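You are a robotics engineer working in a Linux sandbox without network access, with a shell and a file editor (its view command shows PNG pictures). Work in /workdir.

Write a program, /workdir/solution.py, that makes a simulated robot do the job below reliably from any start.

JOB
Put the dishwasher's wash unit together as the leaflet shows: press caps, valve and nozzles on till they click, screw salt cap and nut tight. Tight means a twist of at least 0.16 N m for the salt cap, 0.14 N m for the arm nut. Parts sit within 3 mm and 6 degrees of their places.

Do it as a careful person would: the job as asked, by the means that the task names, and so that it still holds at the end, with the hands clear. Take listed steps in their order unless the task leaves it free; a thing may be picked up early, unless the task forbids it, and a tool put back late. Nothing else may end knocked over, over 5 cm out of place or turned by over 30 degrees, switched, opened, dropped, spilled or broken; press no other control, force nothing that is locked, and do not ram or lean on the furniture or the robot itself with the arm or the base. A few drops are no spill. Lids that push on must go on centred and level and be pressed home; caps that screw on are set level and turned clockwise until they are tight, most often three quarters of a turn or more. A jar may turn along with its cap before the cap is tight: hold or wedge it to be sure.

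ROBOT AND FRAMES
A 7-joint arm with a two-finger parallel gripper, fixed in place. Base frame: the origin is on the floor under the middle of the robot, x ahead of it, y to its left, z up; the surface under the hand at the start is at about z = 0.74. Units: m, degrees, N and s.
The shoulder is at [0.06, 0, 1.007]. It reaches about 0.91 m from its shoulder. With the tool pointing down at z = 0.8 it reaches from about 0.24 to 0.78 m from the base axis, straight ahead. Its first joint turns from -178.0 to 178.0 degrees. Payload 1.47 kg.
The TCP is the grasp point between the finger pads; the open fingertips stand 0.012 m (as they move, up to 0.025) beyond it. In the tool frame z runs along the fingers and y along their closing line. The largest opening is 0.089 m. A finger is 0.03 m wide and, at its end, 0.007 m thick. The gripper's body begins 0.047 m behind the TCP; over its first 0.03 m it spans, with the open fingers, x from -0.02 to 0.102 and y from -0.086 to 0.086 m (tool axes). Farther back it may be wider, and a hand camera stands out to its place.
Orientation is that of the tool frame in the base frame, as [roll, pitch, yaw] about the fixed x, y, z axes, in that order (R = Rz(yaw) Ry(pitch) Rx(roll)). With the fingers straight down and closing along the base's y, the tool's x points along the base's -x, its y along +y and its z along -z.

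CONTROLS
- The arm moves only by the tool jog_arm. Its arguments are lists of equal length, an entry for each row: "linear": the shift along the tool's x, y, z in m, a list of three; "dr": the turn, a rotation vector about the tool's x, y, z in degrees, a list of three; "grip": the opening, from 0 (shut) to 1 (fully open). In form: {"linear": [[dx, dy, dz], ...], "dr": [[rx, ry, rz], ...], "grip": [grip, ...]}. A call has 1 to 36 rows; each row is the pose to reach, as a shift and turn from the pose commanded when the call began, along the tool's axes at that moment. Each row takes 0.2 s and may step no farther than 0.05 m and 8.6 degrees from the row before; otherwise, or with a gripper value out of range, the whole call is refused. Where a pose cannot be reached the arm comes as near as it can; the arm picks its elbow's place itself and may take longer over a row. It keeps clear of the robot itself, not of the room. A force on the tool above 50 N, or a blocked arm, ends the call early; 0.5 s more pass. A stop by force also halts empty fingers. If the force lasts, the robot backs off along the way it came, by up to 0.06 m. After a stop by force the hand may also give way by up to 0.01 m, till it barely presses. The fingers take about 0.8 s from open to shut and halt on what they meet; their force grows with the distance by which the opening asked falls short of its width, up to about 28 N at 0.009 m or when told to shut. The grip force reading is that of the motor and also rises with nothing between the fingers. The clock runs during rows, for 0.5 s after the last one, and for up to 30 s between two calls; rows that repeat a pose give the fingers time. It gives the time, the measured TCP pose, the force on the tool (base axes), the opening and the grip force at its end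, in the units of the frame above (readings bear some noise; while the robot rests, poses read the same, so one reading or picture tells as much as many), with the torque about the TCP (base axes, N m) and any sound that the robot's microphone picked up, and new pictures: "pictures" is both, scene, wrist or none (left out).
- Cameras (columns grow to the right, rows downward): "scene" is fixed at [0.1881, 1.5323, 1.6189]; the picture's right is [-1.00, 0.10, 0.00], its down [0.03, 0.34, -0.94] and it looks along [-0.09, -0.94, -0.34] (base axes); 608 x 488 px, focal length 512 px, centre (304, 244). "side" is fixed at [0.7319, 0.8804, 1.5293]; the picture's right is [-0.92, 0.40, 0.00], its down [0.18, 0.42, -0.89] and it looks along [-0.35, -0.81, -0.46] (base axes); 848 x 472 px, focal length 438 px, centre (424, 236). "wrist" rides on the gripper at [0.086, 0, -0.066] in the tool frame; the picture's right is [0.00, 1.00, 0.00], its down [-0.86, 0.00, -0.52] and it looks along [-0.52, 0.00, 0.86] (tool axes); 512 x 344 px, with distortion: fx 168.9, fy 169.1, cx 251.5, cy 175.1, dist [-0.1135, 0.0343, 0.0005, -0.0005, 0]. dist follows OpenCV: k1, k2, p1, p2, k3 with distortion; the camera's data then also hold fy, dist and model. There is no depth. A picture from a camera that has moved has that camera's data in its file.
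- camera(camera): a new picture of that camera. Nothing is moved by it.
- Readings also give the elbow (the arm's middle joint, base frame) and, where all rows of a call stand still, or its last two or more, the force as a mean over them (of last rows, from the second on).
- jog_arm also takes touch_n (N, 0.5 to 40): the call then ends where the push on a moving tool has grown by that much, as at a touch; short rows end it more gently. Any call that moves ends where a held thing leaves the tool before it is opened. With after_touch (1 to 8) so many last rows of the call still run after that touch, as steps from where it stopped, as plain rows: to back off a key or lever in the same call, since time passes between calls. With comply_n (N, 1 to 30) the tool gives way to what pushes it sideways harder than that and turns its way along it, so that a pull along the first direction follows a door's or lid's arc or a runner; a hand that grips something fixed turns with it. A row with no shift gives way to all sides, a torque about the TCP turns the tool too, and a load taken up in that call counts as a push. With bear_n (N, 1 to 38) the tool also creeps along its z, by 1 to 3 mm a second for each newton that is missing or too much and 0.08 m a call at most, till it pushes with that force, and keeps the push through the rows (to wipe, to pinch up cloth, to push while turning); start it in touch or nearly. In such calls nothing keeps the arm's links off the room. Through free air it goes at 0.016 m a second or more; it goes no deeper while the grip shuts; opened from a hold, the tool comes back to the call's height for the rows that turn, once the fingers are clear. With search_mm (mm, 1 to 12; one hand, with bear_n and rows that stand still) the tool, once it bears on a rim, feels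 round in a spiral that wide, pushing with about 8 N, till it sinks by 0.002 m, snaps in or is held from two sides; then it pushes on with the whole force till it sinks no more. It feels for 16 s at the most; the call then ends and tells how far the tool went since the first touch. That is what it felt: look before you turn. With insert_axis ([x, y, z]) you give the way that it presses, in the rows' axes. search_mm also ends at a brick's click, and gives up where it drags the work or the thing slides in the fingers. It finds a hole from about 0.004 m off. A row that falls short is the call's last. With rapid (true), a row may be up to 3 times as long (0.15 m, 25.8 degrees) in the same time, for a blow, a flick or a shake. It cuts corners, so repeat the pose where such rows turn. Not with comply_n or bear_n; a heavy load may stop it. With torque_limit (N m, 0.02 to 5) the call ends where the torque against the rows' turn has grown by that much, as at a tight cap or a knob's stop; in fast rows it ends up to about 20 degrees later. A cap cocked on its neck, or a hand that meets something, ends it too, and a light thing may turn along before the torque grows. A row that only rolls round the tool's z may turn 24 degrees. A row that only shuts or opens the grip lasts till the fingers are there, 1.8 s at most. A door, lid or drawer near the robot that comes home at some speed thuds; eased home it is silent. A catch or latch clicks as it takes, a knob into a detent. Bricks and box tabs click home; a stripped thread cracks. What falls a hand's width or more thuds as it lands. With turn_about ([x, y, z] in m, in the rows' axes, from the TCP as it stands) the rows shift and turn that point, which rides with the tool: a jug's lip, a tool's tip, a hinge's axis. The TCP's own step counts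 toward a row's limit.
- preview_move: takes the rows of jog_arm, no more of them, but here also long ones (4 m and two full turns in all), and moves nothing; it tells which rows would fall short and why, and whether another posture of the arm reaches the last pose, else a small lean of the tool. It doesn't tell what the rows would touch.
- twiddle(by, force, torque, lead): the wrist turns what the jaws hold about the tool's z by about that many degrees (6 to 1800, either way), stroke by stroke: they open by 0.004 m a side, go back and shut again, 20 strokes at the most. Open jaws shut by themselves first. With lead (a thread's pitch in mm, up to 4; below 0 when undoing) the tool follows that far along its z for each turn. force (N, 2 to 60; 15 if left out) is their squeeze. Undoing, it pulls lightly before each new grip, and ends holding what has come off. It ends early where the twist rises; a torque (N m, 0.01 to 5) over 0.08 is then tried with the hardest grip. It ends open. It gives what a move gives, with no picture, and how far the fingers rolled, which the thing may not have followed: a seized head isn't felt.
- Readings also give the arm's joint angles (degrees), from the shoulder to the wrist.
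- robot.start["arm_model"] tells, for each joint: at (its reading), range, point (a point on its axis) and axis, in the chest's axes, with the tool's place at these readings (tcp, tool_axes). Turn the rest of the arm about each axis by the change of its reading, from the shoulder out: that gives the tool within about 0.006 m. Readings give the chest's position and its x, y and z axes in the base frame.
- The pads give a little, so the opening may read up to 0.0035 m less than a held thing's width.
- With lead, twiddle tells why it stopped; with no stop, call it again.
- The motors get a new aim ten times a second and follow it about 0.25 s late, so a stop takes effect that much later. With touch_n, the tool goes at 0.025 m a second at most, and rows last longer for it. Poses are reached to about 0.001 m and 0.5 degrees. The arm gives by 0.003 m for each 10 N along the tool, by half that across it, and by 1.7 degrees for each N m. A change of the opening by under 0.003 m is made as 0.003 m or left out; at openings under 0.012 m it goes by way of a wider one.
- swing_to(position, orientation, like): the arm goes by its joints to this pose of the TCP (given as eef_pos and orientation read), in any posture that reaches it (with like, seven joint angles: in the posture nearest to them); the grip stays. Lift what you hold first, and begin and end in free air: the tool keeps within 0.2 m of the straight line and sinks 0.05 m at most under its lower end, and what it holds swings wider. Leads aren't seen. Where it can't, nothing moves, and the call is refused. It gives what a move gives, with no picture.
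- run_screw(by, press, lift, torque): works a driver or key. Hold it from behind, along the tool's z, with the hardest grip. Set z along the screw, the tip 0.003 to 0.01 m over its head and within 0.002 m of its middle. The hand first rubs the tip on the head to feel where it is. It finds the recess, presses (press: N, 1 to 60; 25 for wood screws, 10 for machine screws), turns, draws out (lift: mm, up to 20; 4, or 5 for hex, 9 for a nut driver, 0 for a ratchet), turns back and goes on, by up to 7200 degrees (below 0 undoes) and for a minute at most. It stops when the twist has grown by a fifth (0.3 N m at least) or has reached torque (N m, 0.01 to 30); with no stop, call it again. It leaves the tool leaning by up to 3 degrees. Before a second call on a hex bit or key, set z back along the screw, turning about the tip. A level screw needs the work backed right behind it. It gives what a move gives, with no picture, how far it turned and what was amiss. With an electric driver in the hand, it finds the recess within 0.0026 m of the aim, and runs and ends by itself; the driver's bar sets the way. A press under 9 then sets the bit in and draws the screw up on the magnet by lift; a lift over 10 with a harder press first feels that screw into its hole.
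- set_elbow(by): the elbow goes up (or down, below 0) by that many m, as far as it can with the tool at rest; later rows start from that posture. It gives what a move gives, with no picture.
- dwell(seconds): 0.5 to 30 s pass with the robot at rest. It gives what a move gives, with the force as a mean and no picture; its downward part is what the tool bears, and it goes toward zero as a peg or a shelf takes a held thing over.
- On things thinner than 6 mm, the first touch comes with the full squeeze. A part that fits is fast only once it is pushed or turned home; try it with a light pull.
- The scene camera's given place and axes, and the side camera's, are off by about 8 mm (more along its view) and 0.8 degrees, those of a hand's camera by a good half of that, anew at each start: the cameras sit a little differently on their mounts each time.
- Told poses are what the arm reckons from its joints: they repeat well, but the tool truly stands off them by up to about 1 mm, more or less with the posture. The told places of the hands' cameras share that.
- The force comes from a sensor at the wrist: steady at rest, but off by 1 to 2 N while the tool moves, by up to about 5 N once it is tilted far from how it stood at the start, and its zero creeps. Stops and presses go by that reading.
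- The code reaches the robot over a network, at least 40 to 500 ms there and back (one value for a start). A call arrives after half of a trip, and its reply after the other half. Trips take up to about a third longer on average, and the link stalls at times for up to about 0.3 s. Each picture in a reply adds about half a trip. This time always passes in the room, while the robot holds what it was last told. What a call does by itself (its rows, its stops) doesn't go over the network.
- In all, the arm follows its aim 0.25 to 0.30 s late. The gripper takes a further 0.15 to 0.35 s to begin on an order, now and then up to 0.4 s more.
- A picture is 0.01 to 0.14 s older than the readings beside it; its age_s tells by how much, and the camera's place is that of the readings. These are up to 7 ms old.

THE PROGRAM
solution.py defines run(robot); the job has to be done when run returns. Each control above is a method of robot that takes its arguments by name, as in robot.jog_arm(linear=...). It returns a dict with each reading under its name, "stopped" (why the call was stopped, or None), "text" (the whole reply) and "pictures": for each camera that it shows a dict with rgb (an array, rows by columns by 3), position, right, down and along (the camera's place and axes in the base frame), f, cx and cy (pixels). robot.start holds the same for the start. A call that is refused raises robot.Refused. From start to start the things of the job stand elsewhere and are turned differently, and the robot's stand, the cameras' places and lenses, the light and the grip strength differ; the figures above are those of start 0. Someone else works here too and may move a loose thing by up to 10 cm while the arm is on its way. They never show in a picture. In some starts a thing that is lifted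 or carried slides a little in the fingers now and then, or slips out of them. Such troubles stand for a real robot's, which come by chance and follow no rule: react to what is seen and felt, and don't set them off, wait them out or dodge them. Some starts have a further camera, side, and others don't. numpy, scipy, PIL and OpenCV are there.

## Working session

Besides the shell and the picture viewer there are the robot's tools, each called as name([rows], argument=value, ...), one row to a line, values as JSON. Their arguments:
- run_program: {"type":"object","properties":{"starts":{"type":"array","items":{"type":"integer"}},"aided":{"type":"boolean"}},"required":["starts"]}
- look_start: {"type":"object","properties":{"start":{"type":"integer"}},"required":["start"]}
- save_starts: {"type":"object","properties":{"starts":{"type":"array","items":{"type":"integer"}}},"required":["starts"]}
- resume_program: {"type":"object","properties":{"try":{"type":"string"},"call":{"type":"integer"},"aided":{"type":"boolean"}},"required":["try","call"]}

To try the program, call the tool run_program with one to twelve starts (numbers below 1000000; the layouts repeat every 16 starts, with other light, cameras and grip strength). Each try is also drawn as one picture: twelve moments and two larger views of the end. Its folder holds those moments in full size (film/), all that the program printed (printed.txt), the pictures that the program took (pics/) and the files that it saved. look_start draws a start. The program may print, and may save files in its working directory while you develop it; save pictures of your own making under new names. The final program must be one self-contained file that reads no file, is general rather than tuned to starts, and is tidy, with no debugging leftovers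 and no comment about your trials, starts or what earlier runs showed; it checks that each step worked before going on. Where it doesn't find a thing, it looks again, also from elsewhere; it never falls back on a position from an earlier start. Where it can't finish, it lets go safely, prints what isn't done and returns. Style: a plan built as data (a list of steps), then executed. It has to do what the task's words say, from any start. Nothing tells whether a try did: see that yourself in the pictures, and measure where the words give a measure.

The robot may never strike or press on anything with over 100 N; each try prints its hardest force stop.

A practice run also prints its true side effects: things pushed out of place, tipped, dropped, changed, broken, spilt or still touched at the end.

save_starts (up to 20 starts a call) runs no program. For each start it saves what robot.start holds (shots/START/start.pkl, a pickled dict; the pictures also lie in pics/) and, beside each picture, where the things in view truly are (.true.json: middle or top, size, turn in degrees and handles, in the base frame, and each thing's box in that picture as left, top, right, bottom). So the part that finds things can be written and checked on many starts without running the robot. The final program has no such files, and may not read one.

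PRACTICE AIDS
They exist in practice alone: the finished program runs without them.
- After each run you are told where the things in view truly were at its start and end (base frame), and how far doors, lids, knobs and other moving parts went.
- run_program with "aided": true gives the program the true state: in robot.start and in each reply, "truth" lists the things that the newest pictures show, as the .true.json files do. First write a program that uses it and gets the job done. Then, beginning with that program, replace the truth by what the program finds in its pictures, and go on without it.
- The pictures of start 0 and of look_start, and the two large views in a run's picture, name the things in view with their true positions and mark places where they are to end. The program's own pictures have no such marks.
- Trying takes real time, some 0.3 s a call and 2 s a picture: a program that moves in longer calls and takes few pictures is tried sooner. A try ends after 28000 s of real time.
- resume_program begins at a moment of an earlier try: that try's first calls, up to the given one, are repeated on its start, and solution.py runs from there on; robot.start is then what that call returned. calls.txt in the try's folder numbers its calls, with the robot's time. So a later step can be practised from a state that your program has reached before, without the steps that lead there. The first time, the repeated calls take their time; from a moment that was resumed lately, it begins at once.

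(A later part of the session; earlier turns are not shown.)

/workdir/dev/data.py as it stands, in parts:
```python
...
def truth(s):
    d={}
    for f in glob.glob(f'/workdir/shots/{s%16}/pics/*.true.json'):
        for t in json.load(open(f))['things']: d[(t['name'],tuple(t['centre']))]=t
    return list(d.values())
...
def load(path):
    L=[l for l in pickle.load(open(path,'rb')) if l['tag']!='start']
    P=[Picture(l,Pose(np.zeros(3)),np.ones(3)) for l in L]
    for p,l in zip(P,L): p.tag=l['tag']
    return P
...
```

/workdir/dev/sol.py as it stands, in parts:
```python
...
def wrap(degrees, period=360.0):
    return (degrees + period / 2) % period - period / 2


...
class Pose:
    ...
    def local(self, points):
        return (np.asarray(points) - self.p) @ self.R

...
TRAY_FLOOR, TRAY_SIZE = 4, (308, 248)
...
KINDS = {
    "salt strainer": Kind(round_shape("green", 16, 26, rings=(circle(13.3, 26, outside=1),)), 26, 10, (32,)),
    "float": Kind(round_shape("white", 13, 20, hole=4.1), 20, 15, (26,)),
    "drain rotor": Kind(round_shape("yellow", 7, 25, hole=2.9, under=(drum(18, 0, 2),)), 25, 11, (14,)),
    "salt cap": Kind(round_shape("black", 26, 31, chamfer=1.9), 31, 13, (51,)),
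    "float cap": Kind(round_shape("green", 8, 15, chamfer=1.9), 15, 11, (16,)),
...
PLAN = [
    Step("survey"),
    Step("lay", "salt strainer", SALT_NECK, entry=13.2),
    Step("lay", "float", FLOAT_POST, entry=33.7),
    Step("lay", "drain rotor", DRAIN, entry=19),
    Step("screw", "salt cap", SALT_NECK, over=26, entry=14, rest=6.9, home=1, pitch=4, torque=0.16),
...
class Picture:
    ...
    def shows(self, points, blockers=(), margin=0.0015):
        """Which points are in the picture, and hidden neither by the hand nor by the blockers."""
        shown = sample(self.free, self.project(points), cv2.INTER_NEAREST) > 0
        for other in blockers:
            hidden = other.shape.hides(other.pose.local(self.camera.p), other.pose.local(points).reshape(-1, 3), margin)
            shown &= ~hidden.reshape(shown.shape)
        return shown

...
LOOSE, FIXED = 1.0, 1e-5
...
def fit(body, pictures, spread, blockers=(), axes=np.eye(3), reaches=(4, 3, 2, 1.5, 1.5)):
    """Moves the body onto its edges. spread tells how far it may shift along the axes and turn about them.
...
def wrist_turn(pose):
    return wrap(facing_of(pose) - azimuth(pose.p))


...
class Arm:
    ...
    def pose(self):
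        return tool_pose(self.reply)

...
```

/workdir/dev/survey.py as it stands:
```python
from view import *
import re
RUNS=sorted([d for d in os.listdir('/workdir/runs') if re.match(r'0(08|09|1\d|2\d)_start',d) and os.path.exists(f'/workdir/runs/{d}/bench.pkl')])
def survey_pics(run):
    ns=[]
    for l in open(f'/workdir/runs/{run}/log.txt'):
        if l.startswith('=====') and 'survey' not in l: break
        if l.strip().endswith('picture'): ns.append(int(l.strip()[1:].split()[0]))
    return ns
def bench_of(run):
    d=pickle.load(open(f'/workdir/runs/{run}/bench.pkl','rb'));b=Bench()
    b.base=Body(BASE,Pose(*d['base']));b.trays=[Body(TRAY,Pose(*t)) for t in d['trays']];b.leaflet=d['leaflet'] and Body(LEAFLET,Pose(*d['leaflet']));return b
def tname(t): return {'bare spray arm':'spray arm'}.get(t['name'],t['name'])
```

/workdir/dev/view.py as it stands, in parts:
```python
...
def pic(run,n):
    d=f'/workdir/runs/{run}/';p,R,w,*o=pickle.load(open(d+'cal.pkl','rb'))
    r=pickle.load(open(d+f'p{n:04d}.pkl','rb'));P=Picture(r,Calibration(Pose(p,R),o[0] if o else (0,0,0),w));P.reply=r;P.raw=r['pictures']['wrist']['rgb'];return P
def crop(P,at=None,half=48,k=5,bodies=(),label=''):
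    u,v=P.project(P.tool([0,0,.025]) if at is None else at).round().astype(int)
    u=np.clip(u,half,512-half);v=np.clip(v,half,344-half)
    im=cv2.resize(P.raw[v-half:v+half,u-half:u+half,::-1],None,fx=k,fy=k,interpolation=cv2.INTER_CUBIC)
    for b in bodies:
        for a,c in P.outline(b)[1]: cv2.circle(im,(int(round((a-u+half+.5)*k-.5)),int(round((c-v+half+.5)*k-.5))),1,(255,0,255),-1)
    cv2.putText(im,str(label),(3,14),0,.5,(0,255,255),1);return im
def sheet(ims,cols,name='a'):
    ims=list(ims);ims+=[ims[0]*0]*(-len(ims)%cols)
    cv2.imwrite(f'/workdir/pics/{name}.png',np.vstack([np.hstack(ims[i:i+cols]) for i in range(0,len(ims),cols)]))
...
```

View /workdir/pics/a.png

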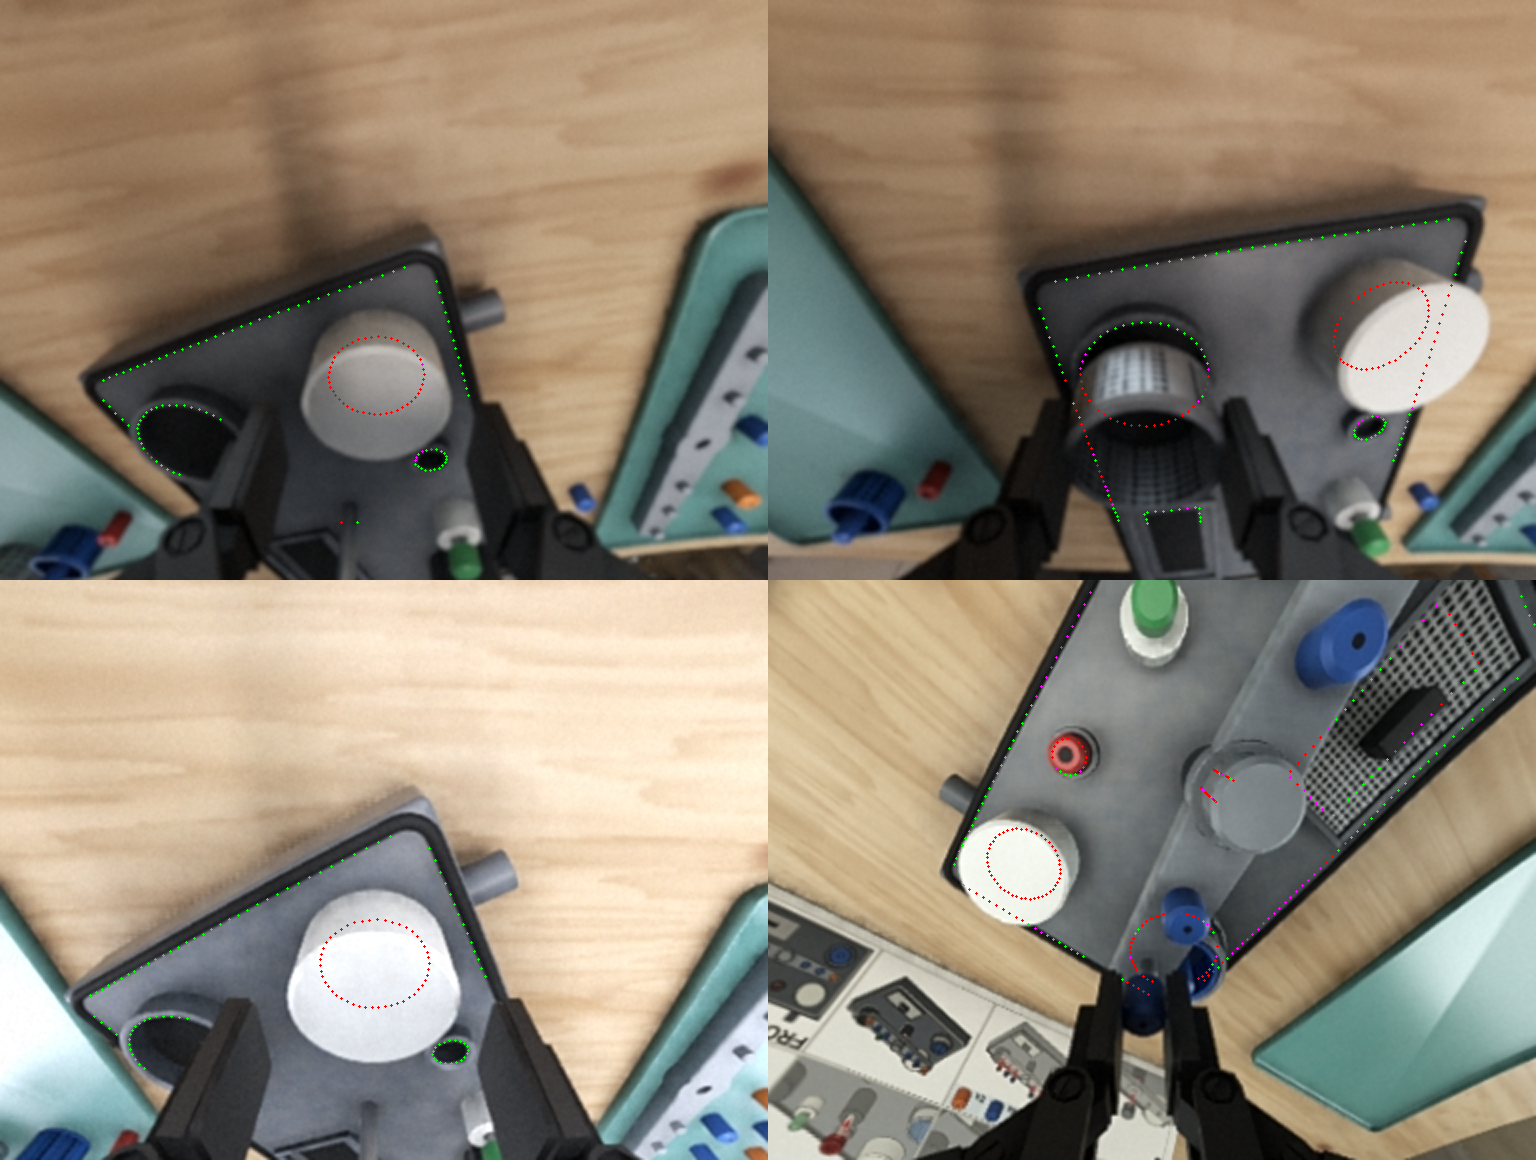

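```bash
cd /workdir && grep -a -n '^=====\|^   base\|^offset\|^base' runs/011_start17/log.txt | cut -c1-100 | sed -n '1,4p;30,135p'; sed -n 1176,1182p runs/011_start17/log.txt | cut -c1-200
```

```text
1:===== survey the wash unit None
60:offset [-0.14 -0.45  0.01]
61:base [360.   474.51 740.  ] -128.32808174926268 leaflet [532.12 642.68 746.56] missing []
62:===== lay the salt strainer (96, 52)
457:   base [0.05 0.01 0.15] -0.0 0.99 86
463:   base [-0.03 -0.21  0.14] 0.01 0.98 83
476:   base [0.04 0.28 0.03] 0.01 0.86 115
493:   base [-0.06 -0.04  0.2 ] 0.03 0.96 154
495:===== lay the sump sieve (72, -52)
525:   base [0.58 2.18 0.09] -0.07 0.89 89
562:   base [ 0.16 -0.06  0.25] -0.01 1.0 88
564:===== lay the coarse filter (-88, -50)
579:   base [-1.   -2.09  0.16] 0.06 1.0 69
595:   base [0.23 0.04 0.07] 0.0 1.0 62
597:===== lay the feed tower (0, 0)
612:   base [0.38 0.08 0.09] -0.07 0.93 152
628:   base [-0.09 -0.1  -0.15] 0.01 1.0 116
630:===== lay the bearing ring (0, 0)
645:   base [ 0.4  -0.2  -0.05] 0.0 1.0 129
667:   base [-0.2   0.25 -0.12] 0.01 0.99 123
669:===== lay the spray arm (0, 0)
684:   base [-0.11 -0.12 -0.03] 0.0 1.0 100
710:   base [-0.   -0.05  0.1 ] 0.0 1.0 104
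713:===== screw the arm nut (0, 0)
728:   base [-0.62  1.26 -3.49] 1.24 0.44 99
729:   base [-2.41  3.12 -0.18] 0.01 0.89 100
799:   base [-1.18 -3.04 -0.28] -0.03 0.98 122
802:===== press the blue nozzle (-45, 0)
817:   base [0.86 3.26 0.09] 0.0 0.99 81
824:   base [ 0.42 -0.14  0.15] 0.03 1.0 72
829:   base [-0.49  0.   -0.01] -0.01 1.0 71
836:   base [ 0.25 -0.32 -0.12] -0.01 1.0 73
852:   base [-0.22  0.01  0.24] 0.01 1.0 76
859:   base [0.13 0.31 0.07] -0.05 1.0 73
864:   base [0.01 0.03 0.02] 0.01 1.0 74
871:   base [ 0.13 -0.06  0.26] -0.03 1.0 74
879:   base [-0.07  0.08  0.08] 0.09 1.0 76
886:   base [ 0.07 -0.33 -0.11] -0.03 1.0 73
891:   base [-0.15  0.33  0.13] -0.03 0.99 73
898:   base [-0.01  0.1   0.02] -0.01 1.0 73
918:   base [ 2.64 -3.5   0.15] 0.07 0.97 115
942:   base [ 3.09  4.1  -5.34] 0.38 0.67 76
943:   base [-2.58  3.02  0.08] -0.0 0.86 85
950:   base [-0.04  0.4  -0.1 ] -0.03 1.0 73
955:   base [-0.19 -0.14  0.05] 0.02 1.0 73
962:   base [ 0.18 -0.04 -0.01] -0.04 1.0 74
970:   base [ 0.08 -0.11 -0.12] 0.02 1.0 75
977:   base [-0.16  0.21  0.13] -0.0 1.0 73
982:   base [0.07 0.14 0.1 ] 0.01 1.0 73
989:   base [ 0.01 -0.25  0.14] -0.0 0.99 73
997:   base [ 0.01 -0.01 -0.03] -0.0 1.0 76
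1004:   base [-0.19  0.15  0.01] 0.02 1.0 71
1009:   base [ 0.07 -0.05 -0.08] 0.01 1.0 72
1016:   base [ 0.23 -0.17  0.16] -0.01 1.0 73
1036:   base [ 2.49 -3.15  0.02] 0.06 0.96 116
1060:   base [-3.39  1.34 -0.91] 0.89 0.72 108
1067:   base [-0.58  0.09  0.31] -1.01 0.99 95
1072:   base [-0.06  0.07  0.51] -0.02 1.0 93
1079:   base [ 0.09 -0.07  0.32] 0.0 0.99 96
1092:   base [ 0.12 -0.31  0.31] 0.05 0.97 102
1095:===== press the blue nozzle (45, 0)
1110:   base [ 4.51 -0.18 -0.04] 0.04 0.99 94
1117:   base [ 0.04 -0.23  0.21] -0.03 0.99 89
1122:   base [0.02 0.25 0.13] -0.01 1.0 87
1129:   base [-0.12 -0.02  0.25] -0.02 1.0 87
1143:   base [ 0.15 -0.31  0.15] 0.03 1.0 91
1163:   base [-0.25 -0.06  0.12] -0.01 0.99 98
1166:===== press the blue nozzle (-77, 0)
1181:   base [-2.77  1.97 -1.99] 0.68 0.66 100
1182:   base [-1.74  0.94 -2.09] 3.14 0.41 99
1198:   base [-0.3  -0.47  0.18] 0.09 1.0 110
1222:   base [-3.01  1.4  -0.54] 1.16 0.69 103
1223:   base [-1.15  1.49 -2.07] 3.1 0.44 99
1239:   base [-0.02  0.02  0.3 ] -0.0 1.0 111
1263:   base [-2.45  2.21 -1.96] 0.61 0.68 98
1264:   base [-1.25  1.23 -2.13] 3.11 0.42 99
1280:   base [-0.17  0.06  0.11] -0.02 1.0 110
1304:   base [-3.13  1.25 -0.89] 1.15 0.66 103
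1305:   base [-1.12  1.28 -2.32] 3.11 0.44 99
1321:   base [ 0.08 -0.1   0.06] 0.01 1.0 111
1345:   base [-3.27  1.42 -0.48] 1.14 0.68 104
1346:   base [-1.36  1.54 -2.06] 3.16 0.45 101
1362:   base [ 0.14 -0.25 -0.01] -0.01 1.0 110
1386:   base [-3.26  1.39 -0.7 ] 1.17 0.7 103
1387:   base [-1.09  1.28 -2.  ] 3.08 0.43 101
1394:===== press the blue nozzle (77, 0)
1409:   base [0.71 1.04 0.08] -0.07 1.0 85
1416:   base [ 0.01 -0.03  0.14] -0.04 1.0 83
1421:   base [-0.   -0.04  0.25] -0.02 0.95 83
1428:   base [0.06 0.2  0.18] 0.03 0.98 83
1442:   base [-0.21 -0.07  0.08] 0.02 1.0 94
1445:===== press the orange nozzle (-109, 0)
1460:   base [-3.64 -0.19  0.41] 1.53 0.61 88
1461:   base [-1.88 -0.26 -0.81] 3.32 0.41 87
1477:   base [-0.6  -0.95  0.11] 0.11 0.98 112
1501:   base [-3.1   0.45  0.44] 1.47 0.64 87
1502:   base [-1.22  0.28 -0.92] 3.37 0.39 88
1518:   base [-0.07  0.02  0.1 ] -0.03 1.0 109
1542:   base [-3.09  0.35  0.57] 1.51 0.59 86
1543:   base [-1.2   0.53 -1.03] 3.26 0.42 89
1559:   base [-0.19  0.15  0.21] -0.02 1.0 110
1598:   base [ 0.14 -0.05  0.08] 0.0 1.0 109
1622:   base [-3.17  0.55  0.28] 1.49 0.69 88
1623:   base [-1.21  0.28 -0.73] 3.34 0.4 90
1639:   base [ 0.18 -0.01  0.06] 0.03 1.0 112
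1663:   base [-3.17  0.51  0.46] 1.52 0.66 87
1664:   base [-1.2   0.36 -0.79] 3.36 0.45 89
1671:===== press the orange nozzle (109, 0)
1686:   base [0.43 0.47 0.25] -0.08 1.0 81
1693:   base [-0.1   0.1   0.22] -0.04 1.0 74
   in hand [ 0.03 -0.07 29.4 ] roll 0 tilt 0
  #710 picture
  #711 t1437 jog_arm 23  p[392.5, 542.9, 894.3] F[0.4, 0.2, 0.3] Tz-0.02 w16.0/28 j3,7 5,152
  #712 picture
   slid 0.0 0.37 0.37
   base [-2.77  1.97 -1.99] 0.68 0.66 100
   base [-1.74  0.94 -2.09] 3.14 0.41 99
```

```bash
cd /workdir/dev && cat > t32.py <<'EOF'
from survey import *
for run in [r for r in RUNS if r.startswith('011')]:
    ns=survey_pics(run);b=bench_of(run).base
    p,R,w,o=pickle.load(open(f'/workdir/runs/{run}/cal.pkl','rb'))
    print(run,'mount',p*1e3,Rotation.from_matrix(R).as_rotvec(degrees=True),'offset',np.array(o)*1e3,len(ns))
    if run[-2:] in('17','18','24'):
      for n in ns:
        P=pic(run,n);b2,m,c=fit(b,[P],(0.004,0.004,0.001,FIXED,FIXED,0.03))
        print('   ',n,P.tool.p,round(wrist_turn(P.tool)),round(180-P.tool.lean),(b2.pose.p-b.pose.p)*1e3,round(wrap(b2.pose.yaw-b.pose.yaw),2),round(m,2),c)
EOF
python3 t32.py
```

```text
011_start17 mount [ 1.82  2.61 -4.46] [ 0.5  -0.12 -0.58] offset [-0.14 -0.45  0.01] 18
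    4 [0.38 0.38 1.03] 0 25 [-0.25 -0.82 -0.31] -0.04 0.99 406
    6 [0.53 0.15 1.03] 0 25 [-0.71 -0.42  0.23] 0.08 1.0 293
    8 [0.46 0.31 1.03] 0 25 [-0.6  -0.57 -0.29] 0.07 1.0 365
    10 [0.33 0.42 1.03] 0 25 [-0.22 -0.71 -0.38] -0.06 0.96 414
    12 [0.17 0.49 1.03] 0 25 [-0.17 -0.74  0.06] -0.11 1.0 356
    14 [-0.01  0.49  1.03] 0 25 [ 1.58 -0.72 -1.56] -0.16 0.99 295
    16 [0.36 0.47 0.92] -135 0 [-3.99 -0.38  0.48] -0.06 1.0 411
    18 [0.36 0.47 0.92] -45 0 [-1.71 -1.9   0.  ] -0.02 0.96 406
    20 [0.36 0.47 0.92] 45 0 [-0.06  0.23 -0.01] -0.09 0.98 414
    22 [0.36 0.47 0.92] 135 0 [-2.35  2.12 -0.17] -0.04 1.0 411
    24 [0.48 0.08 0.9 ] 0 20 [-5.43  2.5  -2.58] 0.71 1.0 69
    26 [0.62 0.14 0.9 ] 0 20 [-3.79  0.39 -0.13] 0.49 1.0 20
    28 [0.57 0.27 0.9 ] 0 20 [-2.01 -0.42 -0.28] 0.04 1.0 155
    30 [0.43 0.22 0.9 ] 0 20 [-0.94 -1.54  0.47] 0.16 1.0 294
    32 [0.17 0.56 0.9 ] 0 20 [-0.07 -1.81 -0.59] -0.11 0.98 248
    34 [0.18 0.71 0.9 ] 0 20 [-0.56 -1.92 -0.17] -0.07 1.0 42
    36 [0.03 0.72 0.9 ] 0 20 [-0.39 -2.38  0.06] 0.06 1.0 6
    38 [0.02 0.57 0.9 ] 0 20 [ 1.87 -2.75 -1.09] 0.09 1.0 54
011_start18 mount [ 3.78  1.79 -8.16] [-0.48  0.24  0.04] offset [0.05 0.47 0.62] 28
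    4 [0.41 0.36 1.03] 0 25 [-0.15  0.13 -0.41] -0.03 0.99 401
    6 [0.12 0.5  1.03] 0 25 [ 1.03 -0.45 -0.75] -0.15 0.98 267
    8 [0.28 0.45 1.03] 0 25 [-0.11 -0.02 -0.29] -0.07 1.0 334
    10 [0.42 0.34 1.03] 0 25 [ 0.07  0.21 -0.45] -0.03 0.96 414
    12 [0.52 0.2  1.03] 0 25 [-0.43  0.17 -0.74] 0.06 1.0 341
    14 [0.56 0.03 1.03] 0 25 [-0.59  0.75 -0.63] 0.04 1.0 232
    16 [0.44 0.36 0.92] -135 0 [ 0.18 -0.32 -0.08] -0.0 1.0 407
    18 [0.44 0.36 0.92] -45 0 [-0.09 -0.05  0.14] 0.02 0.97 401
    20 [0.44 0.36 0.92] 45 0 [-0.06 -0.26 -0.23] -0.01 0.99 408
    22 [0.44 0.36 0.92] 135 0 [ 0.16 -0.3  -0.07] 0.02 1.0 412
    28 [0.42 0.34 1.03] 0 25 [-0.02  0.17 -0.59] -0.02 0.95 414
    30 [0.12 0.5  1.03] 0 25 [ 0.98 -0.46 -0.52] -0.19 0.98 265
    32 [0.28 0.45 1.03] 0 25 [-0.19 -0.06 -0.46] -0.1 1.0 331
    34 [0.42 0.34 1.03] 0 25 [ 0.04  0.1  -0.42] -0.05 0.97 414
    36 [0.52 0.2  1.03] 0 25 [-0.39  0.38 -0.75] -0.0 1.0 338
    38 [0.56 0.03 1.03] 0 25 [-0.7   1.25 -0.69] -0.02 1.0 232
    40 [0.43 0.35 0.92] -135 0 [0.12 0.1  0.32] 0.01 1.0 405
    42 [0.43 0.35 0.92] -45 0 [-0.05 -0.14  0.05] 0.04 0.98 405
    44 [0.43 0.35 0.92] 45 0 [ 0.18 -0.05 -0.37] 0.01 1.0 410
    46 [0.43 0.35 0.92] 135 0 [-0.18 -0.1  -0.27] 0.03 1.0 410
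    48 [0.27 0.46 0.9 ] 0 20 [-0.07 -0.26  0.25] -0.08 0.98 256
    50 [0.31 0.6  0.9 ] 0 20 [ 0.3  -0.72  0.06] -0.06 0.99 83
    52 [0.17 0.65 0.9 ] 0 20 [ 1.25 -1.02  0.39] 0.09 1.0 31
    54 [0.13 0.5  0.9 ] 0 20 [ 2.15 -1.11 -0.47] 0.12 0.94 109
    56 [0.57 0.06 0.9 ] 0 20 [-0.87  1.08  0.  ] 0.12 0.95 86
    58 [0.72 0.1  0.9 ] 0 20 [-1.96  0.88  0.05] 0.24 1.0 19
    60 [0.68 0.24 0.9 ] 0 20 [-1.2   0.31  0.14] -0.07 1.0 59
    62 [0.54 0.2  0.9 ] 0 20 [-0.4   0.23 -0.37] 0.0 1.0 292
011_start19 mount [1.78 1.97 0.78] [ 0.49 -0.33  0.03] offset [ 0.03 -0.65  0.2 ] 38
011_start20 mount [-1.08 -0.13  0.26] [-0.23  0.15  0.42] offset [-0.4  -0.05  0.26] 18
011_start21 mount [-0.24  3.09  0.51] [-0.55  0.14  0.02] offset [0.64 0.35 0.24] 18
011_start22 mount [ 1.53  3.86 -9.95] [ 0.51  0.46 -0.41] offset [-0.63 -0.14  0.27] 18
011_start23 mount [-0.23 -0.45 18.35] [ 0.25  0.06 -0.02] offset [-0.11 -0.33  0.16] 29
011_start24 mount [ 1.81  3.55 -3.9 ] [0.22 0.01 0.18] offset [ 0.1  -0.58  0.32] 28
    4 [0.17 0.49 1.03] 0 25 [ 0.39 -0.29 -0.29] -0.17 1.0 157
    6 [0.14 0.49 1.03] 0 25 [ 0.33 -0.18 -0.12] -0.15 1.0 142
    8 [0.3  0.44 1.03] 0 25 [-0.29 -0.18 -0.05] -0.01 1.0 282
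    10 [0.44 0.33 1.03] 0 25 [-0.27 -0.47 -0.77] -0.0 0.97 414
    12 [0.53 0.18 1.03] 0 25 [-0.53  0.27 -0.55] -0.11 1.0 269
    14 [0.56 0.01 1.03] 0 25 [-0.95  1.43 -1.44] -0.08 1.0 160
    16 [0.4  0.3  0.92] -135 0 [-0.29 -0.43 -0.32] -0.02 0.99 411
    18 [0.4  0.3  0.92] -45 0 [ 0.06  0.23 -0.14] -0.0 0.97 412
    20 [0.4  0.3  0.92] 45 0 [ 0.16 -0.05  0.1 ] 0.0 0.96 414
    22 [0.4  0.3  0.92] 135 0 [ 0.04 -0.1  -0.16] 0.08 1.0 407
    28 [0.44 0.33 1.03] 0 25 [-0.31 -0.14 -0.53] -0.06 0.97 414
    30 [0.14 0.49 1.03] 0 25 [ 0.24 -0.17 -0.24] -0.21 1.0 146
    32 [0.31 0.43 1.03] 0 25 [-0.   -0.46  0.06] -0.05 1.0 283
    34 [0.44 0.32 1.03] 0 25 [-0.46 -0.17 -0.66] -0.03 0.98 414
    36 [0.53 0.17 1.03] 0 25 [-0.61  0.55 -0.89] -0.08 1.0 269
    38 [0.56 0.   1.03] 0 25 [-0.95  1.4  -1.14] -0.03 1.0 154
    40 [0.4  0.29 0.92] -135 0 [-0.06 -0.15 -0.16] -0.03 1.0 413
    42 [0.4  0.29 0.92] -45 0 [ 0.    0.12 -0.04] 0.02 0.97 414
    44 [0.4  0.29 0.92] 45 0 [ 0.09 -0.12 -0.1 ] -0.01 1.0 411
    46 [0.4  0.29 0.92] 135 0 [-0.02  0.03 -0.17] 0.04 1.0 406
    48 [0.27 0.39 0.9 ] 0 20 [-0.22 -0.1  -0.05] -0.05 1.0 264
    50 [0.32 0.53 0.9 ] 0 20 [ 0.6  -0.83 -0.15] 0.02 1.0 73
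    52 [0.19 0.58 0.9 ] 0 20 [ 0.71 -1.22  0.11] -0.1 1.0 22
    54 [0.14 0.43 0.9 ] 0 20 [ 1.52 -1.17 -0.63] 0.09 0.97 153
    56 [0.56 0.   0.9 ] 0 20 [-1.78  3.34 -1.68] -0.01 1.0 69
    58 [0.71 0.02 0.9 ] 0 20 [0. 0. 0.] 0.0 0.0 0
    60 [0.69 0.17 0.9 ] 0 20 [0. 0. 0.] 0.0 0.0 0
    62 [0.54 0.14 0.9 ] 0 20 [-0.99  1.11 -0.75] -0.02 1.0 167
011_start29 mount [ 1.63 -1.1  -1.56] [-0.16 -0.21 -0.26] offset [0.3  0.06 0.5 ] 18
011_start30 mount [-1.68  1.41  2.98] [ 0.6  -0.16 -0.02] offset [ 0.55 -0.11  0.14] 20
011_start31 mount [-1.54 -4.16 -0.49] [ 0.29  0.1  -0.23] offset [-0.72 -0.17  0.77] 18
011_start32 mount [  0.41  -3.72 -12.57] [-0.26 -0.46 -0.14] offset [ 0.31 -0.27  0.08] 19
```

```bash
cd /workdir && sed -n 762,850p runs/011_start31/log.txt | cut -c1-170; sed -n 1184,1232p runs/011_start31/log.txt | cut -c1-170
```

```text
   check [ 0.35  0.08 -0.  ] 0.0 0.88
===== press the blue nozzle (77, 0)
  #456 t953 jog_arm 23  p[456.5, 103.9, 805.6] F[-0.6, 0.2, 0.7] Tz-0.03 w24.7/0 j3,7 0,-36
  #457 picture
   nadir [ 0.18 -0.16  0.22] 0.9 0.9
  #458 t955 jog_arm 6  p[512.5, 171.4, 823.5] F[-0.5, 0.1, 0.8] Tz-0.02 w24.7/0 j3,7 3,-30
  #459 t958 jog_arm 8 {'touch_n': 6} p[511.5, 170.6, 793.2] F[-0.3, 0.2, 0.5] Tz-0.02 w24.7/0 j3,7 3,-29
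  #460 picture
   hover [-1.   -1.67 -0.29] 0.92
  #461 t959 jog_arm 5 {'touch_n': 4} p[512.1, 171.0, 774.3] F[-0.4, 0.3, 0.8] Tz-0.03 w24.7/0 j3,7 2,-29
  #462 t961 jog_arm 1  p[512.0, 170.9, 774.2] F[-0.7, 0.2, 0.7] Tz-0.01 w16.0/28 j3,7 2,-29
   in hand [-0.22 -0.15 30.2 ] roll 30 tilt 0
  #463 picture
  #464 t965 jog_arm 15  p[324.3, 325.0, 896.6] F[-0.5, 0.1, -0.2] Tz-0.01 w17.9/28 j3,7 18,29
  #465 picture
   slid -2.5 0.21 0.08
   TROUBLE the blue nozzle has slid in the fingers
  #466 t969 jog_arm 16  p[537.4, 133.2, 824.5] F[-0.3, -0.1, -0.2] Tz-0.01 w16.0/28 j3,7 -2,-0
  #467 t972 jog_arm 25 {'touch_n': 3} p[538.1, 134.2, 782.0] F[-0.1, 0.4, 1.1] Tz0.01 w16.0/28 j3,7 -1,-1 stopped in row 11: the force on the tool changed by as much as w
  #468 t973 jog_arm 1  p[538.1, 134.1, 781.9] F[-0.5, 0.2, 0.6] Tz-0.02 w24.3/0 j3,7 -1,-1
  #469 t975 jog_arm 5  p[537.3, 134.4, 826.5] F[-0.4, 0.3, 0.5] Tz-0.03 w24.3/0 j3,7 -1,-1
  #470 t978 jog_arm 9  p[536.8, 134.2, 1120.6] F[-0.7, 0.1, 0.6] Tz-0.01 w24.3/0 j3,7 -1,-0
  #471 t979 swing_t 0 {'position': [0.45, 0.11, 1.12], 'orientation': [180.0, 0.0, 15.72], 'like': [15.72, 0.0, 0.0, 100.0, 0.0, 80.0, 0.0]} p[444.5, 108.1, 1120.1] F[-0.
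  #472 t982 jog_arm 12  p[357.1, 210.0, 898.8] F[-0.1, 0.3, 0.4] Tz-0.01 w24.3/0 j3,7 10,-7
  #473 picture
  #474 t984 jog_arm 7  p[463.8, 315.3, 898.2] F[-0.2, 0.3, 0.4] Tz-0.02 w24.3/0 j3,7 14,1
  #475 picture
  #476 t986 jog_arm 7  p[360.1, 414.8, 898.7] F[0.1, 0.3, 0.5] Tz-0.02 w24.3/0 j3,7 23,1
  #477 picture
  #478 t988 jog_arm 7  p[259.7, 304.9, 898.7] F[-0.2, 0.3, 0.5] Tz-0.04 w24.3/0 j3,7 19,-13
  #479 picture
   base [ 0.34 -0.23  0.09] -0.05 1.0 98
   arm [-0.35 -0.43  0.75] yaw -2.3 lean 0.5 0.55 177 6
  #480 t992 jog_arm 12  p[433.1, 33.0, 899.0] F[-0.2, 0.6, 0.0] Tz-0.05 w24.3/0 j3,7 5,-3
  #481 picture
  #482 t994 jog_arm 7  p[577.8, 71.3, 898.6] F[-0.3, 0.4, 0.3] Tz-0.04 w24.3/0 j3,7 8,1
  #483 picture
  #484 t996 jog_arm 7  p[538.4, 209.0, 898.5] F[-0.3, 0.4, 0.5] Tz-0.03 w24.3/0 j3,7 15,1
  #485 picture
  #486 t999 jog_arm 7  p[396.4, 165.9, 898.2] F[-0.2, 0.4, 0.3] Tz-0.03 w24.3/0 j3,7 13,-9
  #487 picture
   struck orange nozzle
   struck orange nozzle
   record orange nozzle [387.74 -72.24 740.  ] 1.0
   record orange nozzle [ 489.94 -100.28  740.  ] 0.96
  #488 t1004 jog_arm 8  p[453.7, 110.4, 805.9] F[-0.5, 0.2, 0.6] Tz-0.02 w24.3/0 j3,7 12,1
  #489 picture
   nadir [-2.17 -0.64  0.13] 0.87 0.87
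  #490 t1006 jog_arm 6  p[536.4, 134.1, 824.2] F[-0.5, 0.3, 0.6] Tz-0.02 w24.3/0 j3,7 12,3
  #491 t1008 jog_arm 8 {'touch_n': 6} p[535.6, 133.8, 793.7] F[-0.4, 0.4, 0.7] Tz-0.02 w24.3/0 j3,7 11,4
  #492 picture
   hover [-1.36 -0.42 -0.18] 0.93
  #493 t1010 jog_arm 6 {'touch_n': 4} p[535.5, 134.0, 773.8] F[-0.4, 0.3, 0.6] Tz-0.02 w24.3/0 j3,7 10,5
  #494 t1011 jog_arm 1  p[535.1, 133.1, 773.9] F[-0.8, 0.1, 0.6] Tz-0.07 w15.6/28 j3,7 10,5
   in hand [ 0.85 -0.33 29.9 ] roll 0 tilt 0
  #495 picture
  #496 t1015 jog_arm 16  p[324.0, 326.1, 896.8] F[-0.9, 0.1, 0.1] Tz-0.01 w18.2/28 j3,7 28,28
  #497 picture
   slid -3.25 0.4 0.06
   TROUBLE the blue nozzle has slid in the fingers
  #498 t1018 jog_arm 16  p[474.4, 218.4, 936.5] F[-0.5, 0.5, 0.9] Tz-0.01 w0.0/23 j3,7 17,11 stopped in row 10: the held thing left the tool; the commanded pose is now th
  #499 t1019 jog_arm 1  p[474.3, 218.1, 936.1] F[-0.5, 0.4, 0.6] Tz-0.01 w9.9/0 j3,7 17,11
  #500 t1021 jog_arm 5  p[474.4, 218.6, 981.5] F[-0.7, 0.3, 0.3] Tz-0.04 w9.9/0 j3,7 16,10
  #501 t1022 jog_arm 4  p[474.5, 217.9, 1119.9] F[-0.5, 0.3, 0.3] Tz-0.01 w9.9/0 j3,7 16,10
  #502 t1024 swing_t 0 {'position': [0.41, 0.19, 1.12], 'orientation': [180.0, 0.0, 27.73], 'like': [27.73, 0.0, 0.0, 100.0, 0.0, 80.0, 0.0]} p[413.4, 186.3, 1119.6] F[-0
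  #503 t1026 jog_arm 11  p[359.4, 208.8, 898.5] F[-0.2, 0.6, 0.3] Tz-0.04 w9.9/0 j3,7 4,-3
  #504 picture
  #505 t1029 jog_arm 7  p[465.1, 315.2, 898.8] F[-0.1, 0.7, 0.2] Tz-0.04 w9.9/0 j3,7 7,1
  #506 picture
  #507 t1031 jog_arm 7  p[360.8, 414.7, 898.6] F[0.1, 0.4, 0.3] Tz-0.01 w9.9/0 j3,7 16,1
  #508 picture
  #509 t1033 jog_arm 7  p[259.9, 304.5, 898.0] F[0.0, 0.5, 0.4] Tz-0.03 w9.9/0 j3,7 12,-8
  #510 picture
   base [0.34 0.07 0.09] 0.03 0.49 101
   base [-0.75 -0.35  0.09] 0.06 0.43 105
   base [-0.01  0.36  0.26] -0.02 0.93 91
   arm [0.08 0.01 2.08] yaw -9.29 lean 0.3 0.84 147 1
   on seat 0.0
  #511 t1036 jog_arm 10  p[394.4, 98.4, 897.1] F[-0.2, 0.8, 0.2] Tz-0.05 w9.9/0 j3,7 1,-1
  #512 picture
  #513 t1038 jog_arm 7  p[527.0, 166.0, 898.3] F[-0.4, 0.5, 0.2] Tz-0.04 w9.9/0 j3,7 3,1
  #514 picture
  #515 t1041 jog_arm 7  p[460.2, 291.4, 899.4] F[-0.1, 0.6, 0.1] Tz-0.04 w9.9/0 j3,7 11,-1
  #516 picture
  #517 t1043 jog_arm 7  p[330.4, 219.0, 898.5] F[-0.1, 0.7, 0.4] Tz-0.04 w9.9/0 j3,7 10,-8
  #518 picture
  #519 t1049 jog_arm 7  p[394.1, 98.5, 898.2] F[-0.3, 0.5, 0.2] Tz-0.05 w9.9/0 j3,7 4,-3
  #520 picture
  #521 t1051 jog_arm 7  p[527.5, 165.5, 898.2] F[-0.3, 0.5, 0.3] Tz-0.05 w9.9/0 j3,7 8,-0
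  #835 t1537 jog_arm 1  p[278.9, 235.8, 898.9] F[-0.9, 0.1, 0.7] Tz-0.08 w9.9/0 j3,7 11,-9
  #836 t1539 jog_arm 5  p[279.5, 235.7, 944.4] F[-0.6, 0.1, 0.7] Tz-0.07 w9.9/0 j3,7 10,-9
===== press the orange nozzle (-109, 0)
  #837 t1542 jog_arm 14  p[302.5, -54.2, 801.7] F[-0.7, 0.0, 0.9] Tz-0.06 w9.9/0 j3,7 -11,6
  #838 picture
   nadir [ 2.78 -0.29  0.16] 0.15 0.03
  #839 t1545 jog_arm 9  p[269.4, -105.4, 892.3] F[-1.1, 0.1, 0.2] Tz-0.01 w9.9/0 j3,7 -53,45 out of reach, approached as far as the arm can: row 7 (row 7: joint 2, 4 at i
  #840 picture
  #841 t1547 jog_arm 7  p[395.0, -144.6, 898.8] F[-1.0, -0.1, 0.3] Tz-0.03 w9.9/0 j3,7 -66,54
  #842 picture
  #843 t1550 jog_arm 7  p[423.5, -9.5, 898.4] F[-0.8, 0.1, 0.2] Tz-0.04 w9.9/0 j3,7 -66,54
  #844 picture
  #845 t1552 jog_arm 7  p[305.1, 15.9, 899.6] F[-0.7, 0.1, 0.2] Tz-0.06 w9.9/0 j3,7 -54,44 out of reach, approached as far as the arm can: row 5 (row 5: joint 2, 4 at its
  #846 picture
   struck orange nozzle
   record orange nozzle [511.08  13.29 744.  ] 0.57
   record orange nozzle [360.22  60.38 740.  ] 0.52
  #847 t1559 jog_arm 10  p[435.8, -33.2, 805.1] F[-1.2, -0.2, 0.8] Tz-0.04 w9.9/0 j3,7 -83,17
  #848 picture
   nadir [-0.41  1.18  0.  ] 0.4 0.4
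  #849 t1561 jog_arm 6  p[511.3, 14.3, 823.5] F[-1.2, -0.1, 0.8] Tz-0.05 w24.7/0 j3,7 -84,20
  #850 t1563 jog_arm 8 {'touch_n': 6} p[510.7, 14.2, 793.8] F[-1.0, -0.1, 0.6] Tz-0.04 w24.7/0 j3,7 -88,20
  #851 picture
   hover [4.58 4.43 0.07] 0.38
  #852 t1565 jog_arm 6  p[436.8, -30.8, 805.4] F[-0.7, -0.2, 0.8] Tz-0.04 w24.7/0 j3,7 -83,17
  #853 picture
   nadir [-0.28 -0.09  0.02] 0.37 0.37
  #854 t1567 jog_arm 6  p[510.2, 13.8, 824.1] F[-1.2, -0.3, 0.8] Tz-0.05 w24.7/0 j3,7 -84,19
  #855 t1569 jog_arm 8 {'touch_n': 6} p[510.8, 14.1, 793.7] F[-1.0, -0.1, 0.9] Tz-0.05 w24.7/0 j3,7 -88,19
  #856 picture
   hover [4.36 4.39 0.06] 0.35
  #857 t1572 jog_arm 6  p[435.8, -30.7, 805.6] F[-0.9, -0.1, 1.1] Tz-0.06 w24.7/0 j3,7 -84,17
  #858 picture
   nadir [0.01 0.55 0.1 ] 0.37 0.37
  #859 t1574 jog_arm 6  p[510.8, 14.8, 824.1] F[-1.2, -0.3, 0.9] Tz-0.05 w24.7/0 j3,7 -84,19
  #860 t1576 jog_arm 8 {'touch_n': 6} p[510.2, 15.2, 794.2] F[-1.0, -0.1, 0.8] Tz-0.06 w24.7/0 j3,7 -88,20
  #861 picture
   hover [4.58 4.4  0.19] 0.45
  #862 t1578 jog_arm 6  p[435.9, -30.8, 805.8] F[-1.0, -0.5, 0.9] Tz-0.05 w24.7/0 j3,7 -84,16
  #863 picture
   nadir [ 0.22 -0.76  0.21] 0.38 0.38
  #864 t1580 jog_arm 6  p[510.3, 14.7, 823.8] F[-1.2, -0.3, 1.0] Tz-0.06 w24.7/0 j3,7 -84,19
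  #865 t1582 jog_arm 8 {'touch_n': 6} p[510.9, 14.4, 793.7] F[-1.1, -0.2, 0.9] Tz-0.04 w24.7/0 j3,7 -88,20
  #866 picture
   hover [ 4.28  4.66 -0.21] 0.34
   TROUBLE the orange nozzle does not stay in its place
  #867 t1583 jog_arm 1  p[510.9, 14.4, 793.8] F[-1.1, -0.1, 1.0] Tz-0.04 w24.7/0 j3,7 -88,20
  #868 t1585 jog_arm 5  p[511.2, 14.5, 839.6] F[-0.9, -0.1, 0.8] Tz-0.06 w24.7/0 j3,7 -82,19
  #869 t1587 jog_arm 9  p[510.6, 13.2, 1119.8] F[-1.0, -0.1, 0.8] Tz-0.06 w24.7/0 j3,7 -59,12
```

```bash
cd /workdir/dev && python3 view.py 011_start31 full 457 463 465 481 483 495 497 510 838; grep -a 'record\|^base' ../runs/011_start31/log.txt | head -24
```

```text
   record salt strainer [784.04 174.41 740.  ] 0.73
   record float [217.3  502.29 744.  ] 0.92
   record drain rotor [ 90.17 597.03 744.  ] 0.89
   record salt cap [711.56 109.3  744.  ] 0.74
   record float cap [256.72 577.85 744.  ] 0.81
   record drain cover [157.25 553.31 744.  ] 0.89
   record fine filter [ 42.4  514.75 744.  ] 0.91
   record check valve [177.94 438.45 744.  ] 0.83
   record sump sieve [173.13 668.01 744.  ] 0.87
   record coarse filter [113.84 468.5  744.  ] 0.79
   record feed tower [654.38 180.85 744.  ] 0.84
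   record bearing ring [675.4   60.66 744.  ] 0.9
   record spray arm [551.47 149.31 744.  ] 0.75
   record arm nut [636.52  14.71 744.  ] 0.8
   record blue nozzle [519.88  10.81 744.  ] 0.89
   record blue nozzle [540.96  53.49 744.  ] 0.88
   record blue nozzle [583.32  -5.98 744.  ] 0.82
   record blue nozzle [511.63 171.07 744.  ] 0.71
   record orange nozzle [555.87 -30.58 744.  ] 0.9
   record orange nozzle [609.64  51.44 744.  ] 0.86
base [398.36 349.89 740.  ] -158.80380068117424 leaflet [528.83 563.21 743.33] missing []
   record orange nozzle [387.74 -72.24 740.  ] 1.0
   record orange nozzle [ 489.94 -100.28  740.  ] 0.96
   record orange nozzle [511.08  13.29 744.  ] 0.57
```

View /workdir/pics/a.png

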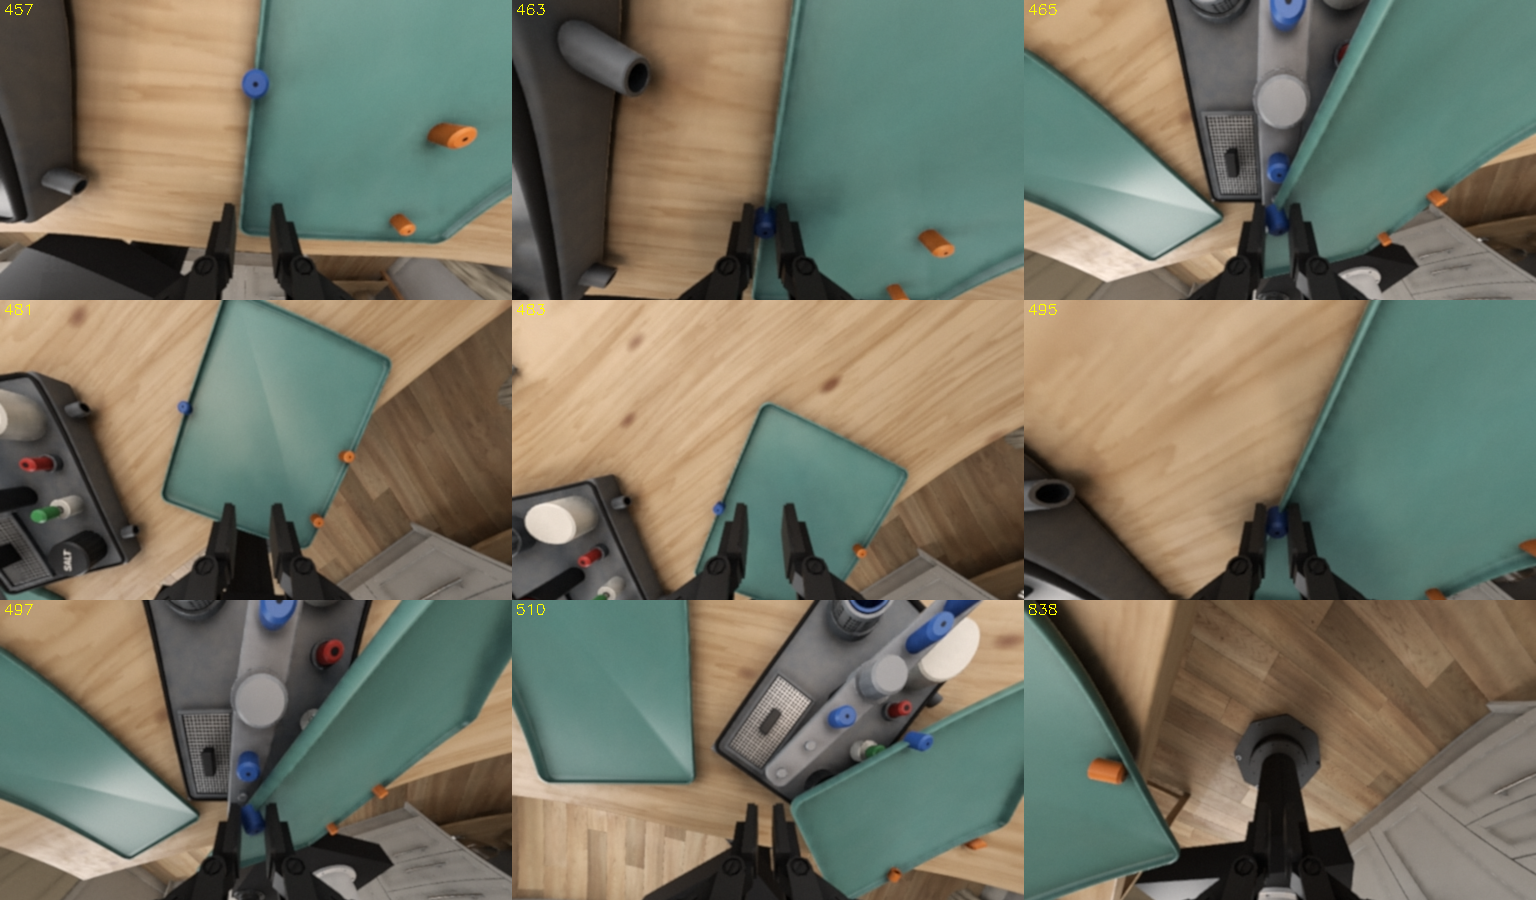

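```bash
cd /workdir/dev && cat > t33.py <<'EOF'
from survey import *
run='011_start31';at=np.array([.5116,.171,.752])
ims=[]
for n in survey_pics(run)+[457,460,463]:
    P=pic(run,n)
    if P.shows(at[None])[0] and np.linalg.norm(P.camera.p-at)<.32: ims.append(crop(P,at,half=24,k=8,label=n))
ims.append(crop(pic(run,465),half=24,k=8,label=465))
sheet(ims,4)
print([ (t['name'],t['centre']) for t in truth(31) if 'nozzle' in t['name'] or 'tray' in t['name']])
print([(t.pose.p,t.pose.yaw,t.pose.local(at)*1e3) for t in bench_of(run).trays])
EOF
python3 t33.py; ls ../runs | grep 'start15$'
```

```text
[('nozzle', [0.61, 0.051, 0.753])]
[(array([0.16, 0.56, 0.74]), np.float64(56.95639296323317), array([-132.25, -510.  ,   13.4 ])), (array([0.61, 0.09, 0.74]), np.float64(45.04761868664969), array([-11.75, 124.24,  13.54]))]
008_start15
009_start15
010_start15
```

View /workdir/pics/a.png

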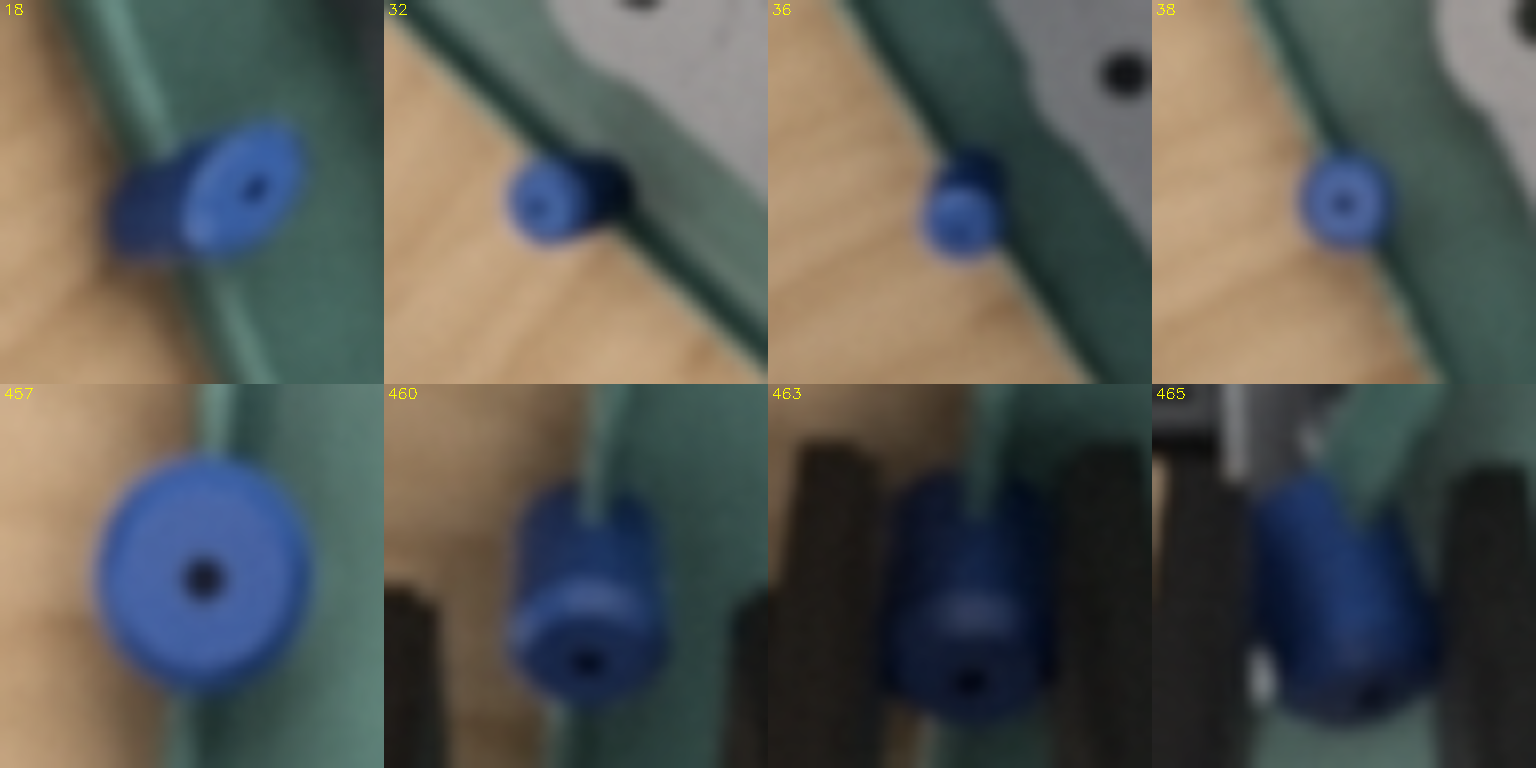

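```bash
cd /workdir/dev && cat > t34.py <<'EOF'
from survey import *
names=[s.part for s in PLAN if s.at]
seen={}
for run in RUNS:
    d=pickle.load(open(f'/workdir/runs/{run}/bench.pkl','rb'));b=bench_of(run);out=[]
    for n,p in zip(names,d['parts']):
        if not p or KINDS[n].shape.period: continue
        r=max(x[0] for x in KINDS[n].shape.drums)*1e3
        for t in b.trays:
            q=abs(t.pose.local(p[0])[:2])*1e3-np.array(TRAY_SIZE)/2
            dist=np.linalg.norm(np.maximum(q,0))+min(q.max(),0)
            if -r-6<dist<r+3: out.append(f'{n} r{r:.0f} d{dist:.1f} z{p[0][2]*1e3:.0f}')
    seen.setdefault(int(run.split('start')[1])%16,[]).append((run,out))
for k in sorted(seen):
    for run,out in seen[k]: 
        if out: print(k,run,out)
print(sorted(seen))
EOF
python3 t34.py; grep -a -n 'TROUBLE\|=====.*nozzle' ../runs/010_start15/log.txt | head -20
```

```text
5 011_start21 ['feed tower r15 d15.4 z740']
9 008_start9 ['feed tower r15 d16.8 z740', 'blue nozzle r8 d8.6 z740']
9 009_start9 ['feed tower r15 d16.5 z740', 'blue nozzle r8 d8.5 z740']
15 009_start15 ['blue nozzle r8 d-0.5 z744']
15 010_start15 ['blue nozzle r8 d-0.4 z744']
15 011_start31 ['blue nozzle r8 d0.3 z744']
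[0, 1, 2, 3, 4, 5, 6, 7, 8, 9, 10, 11, 12, 13, 14, 15]
```

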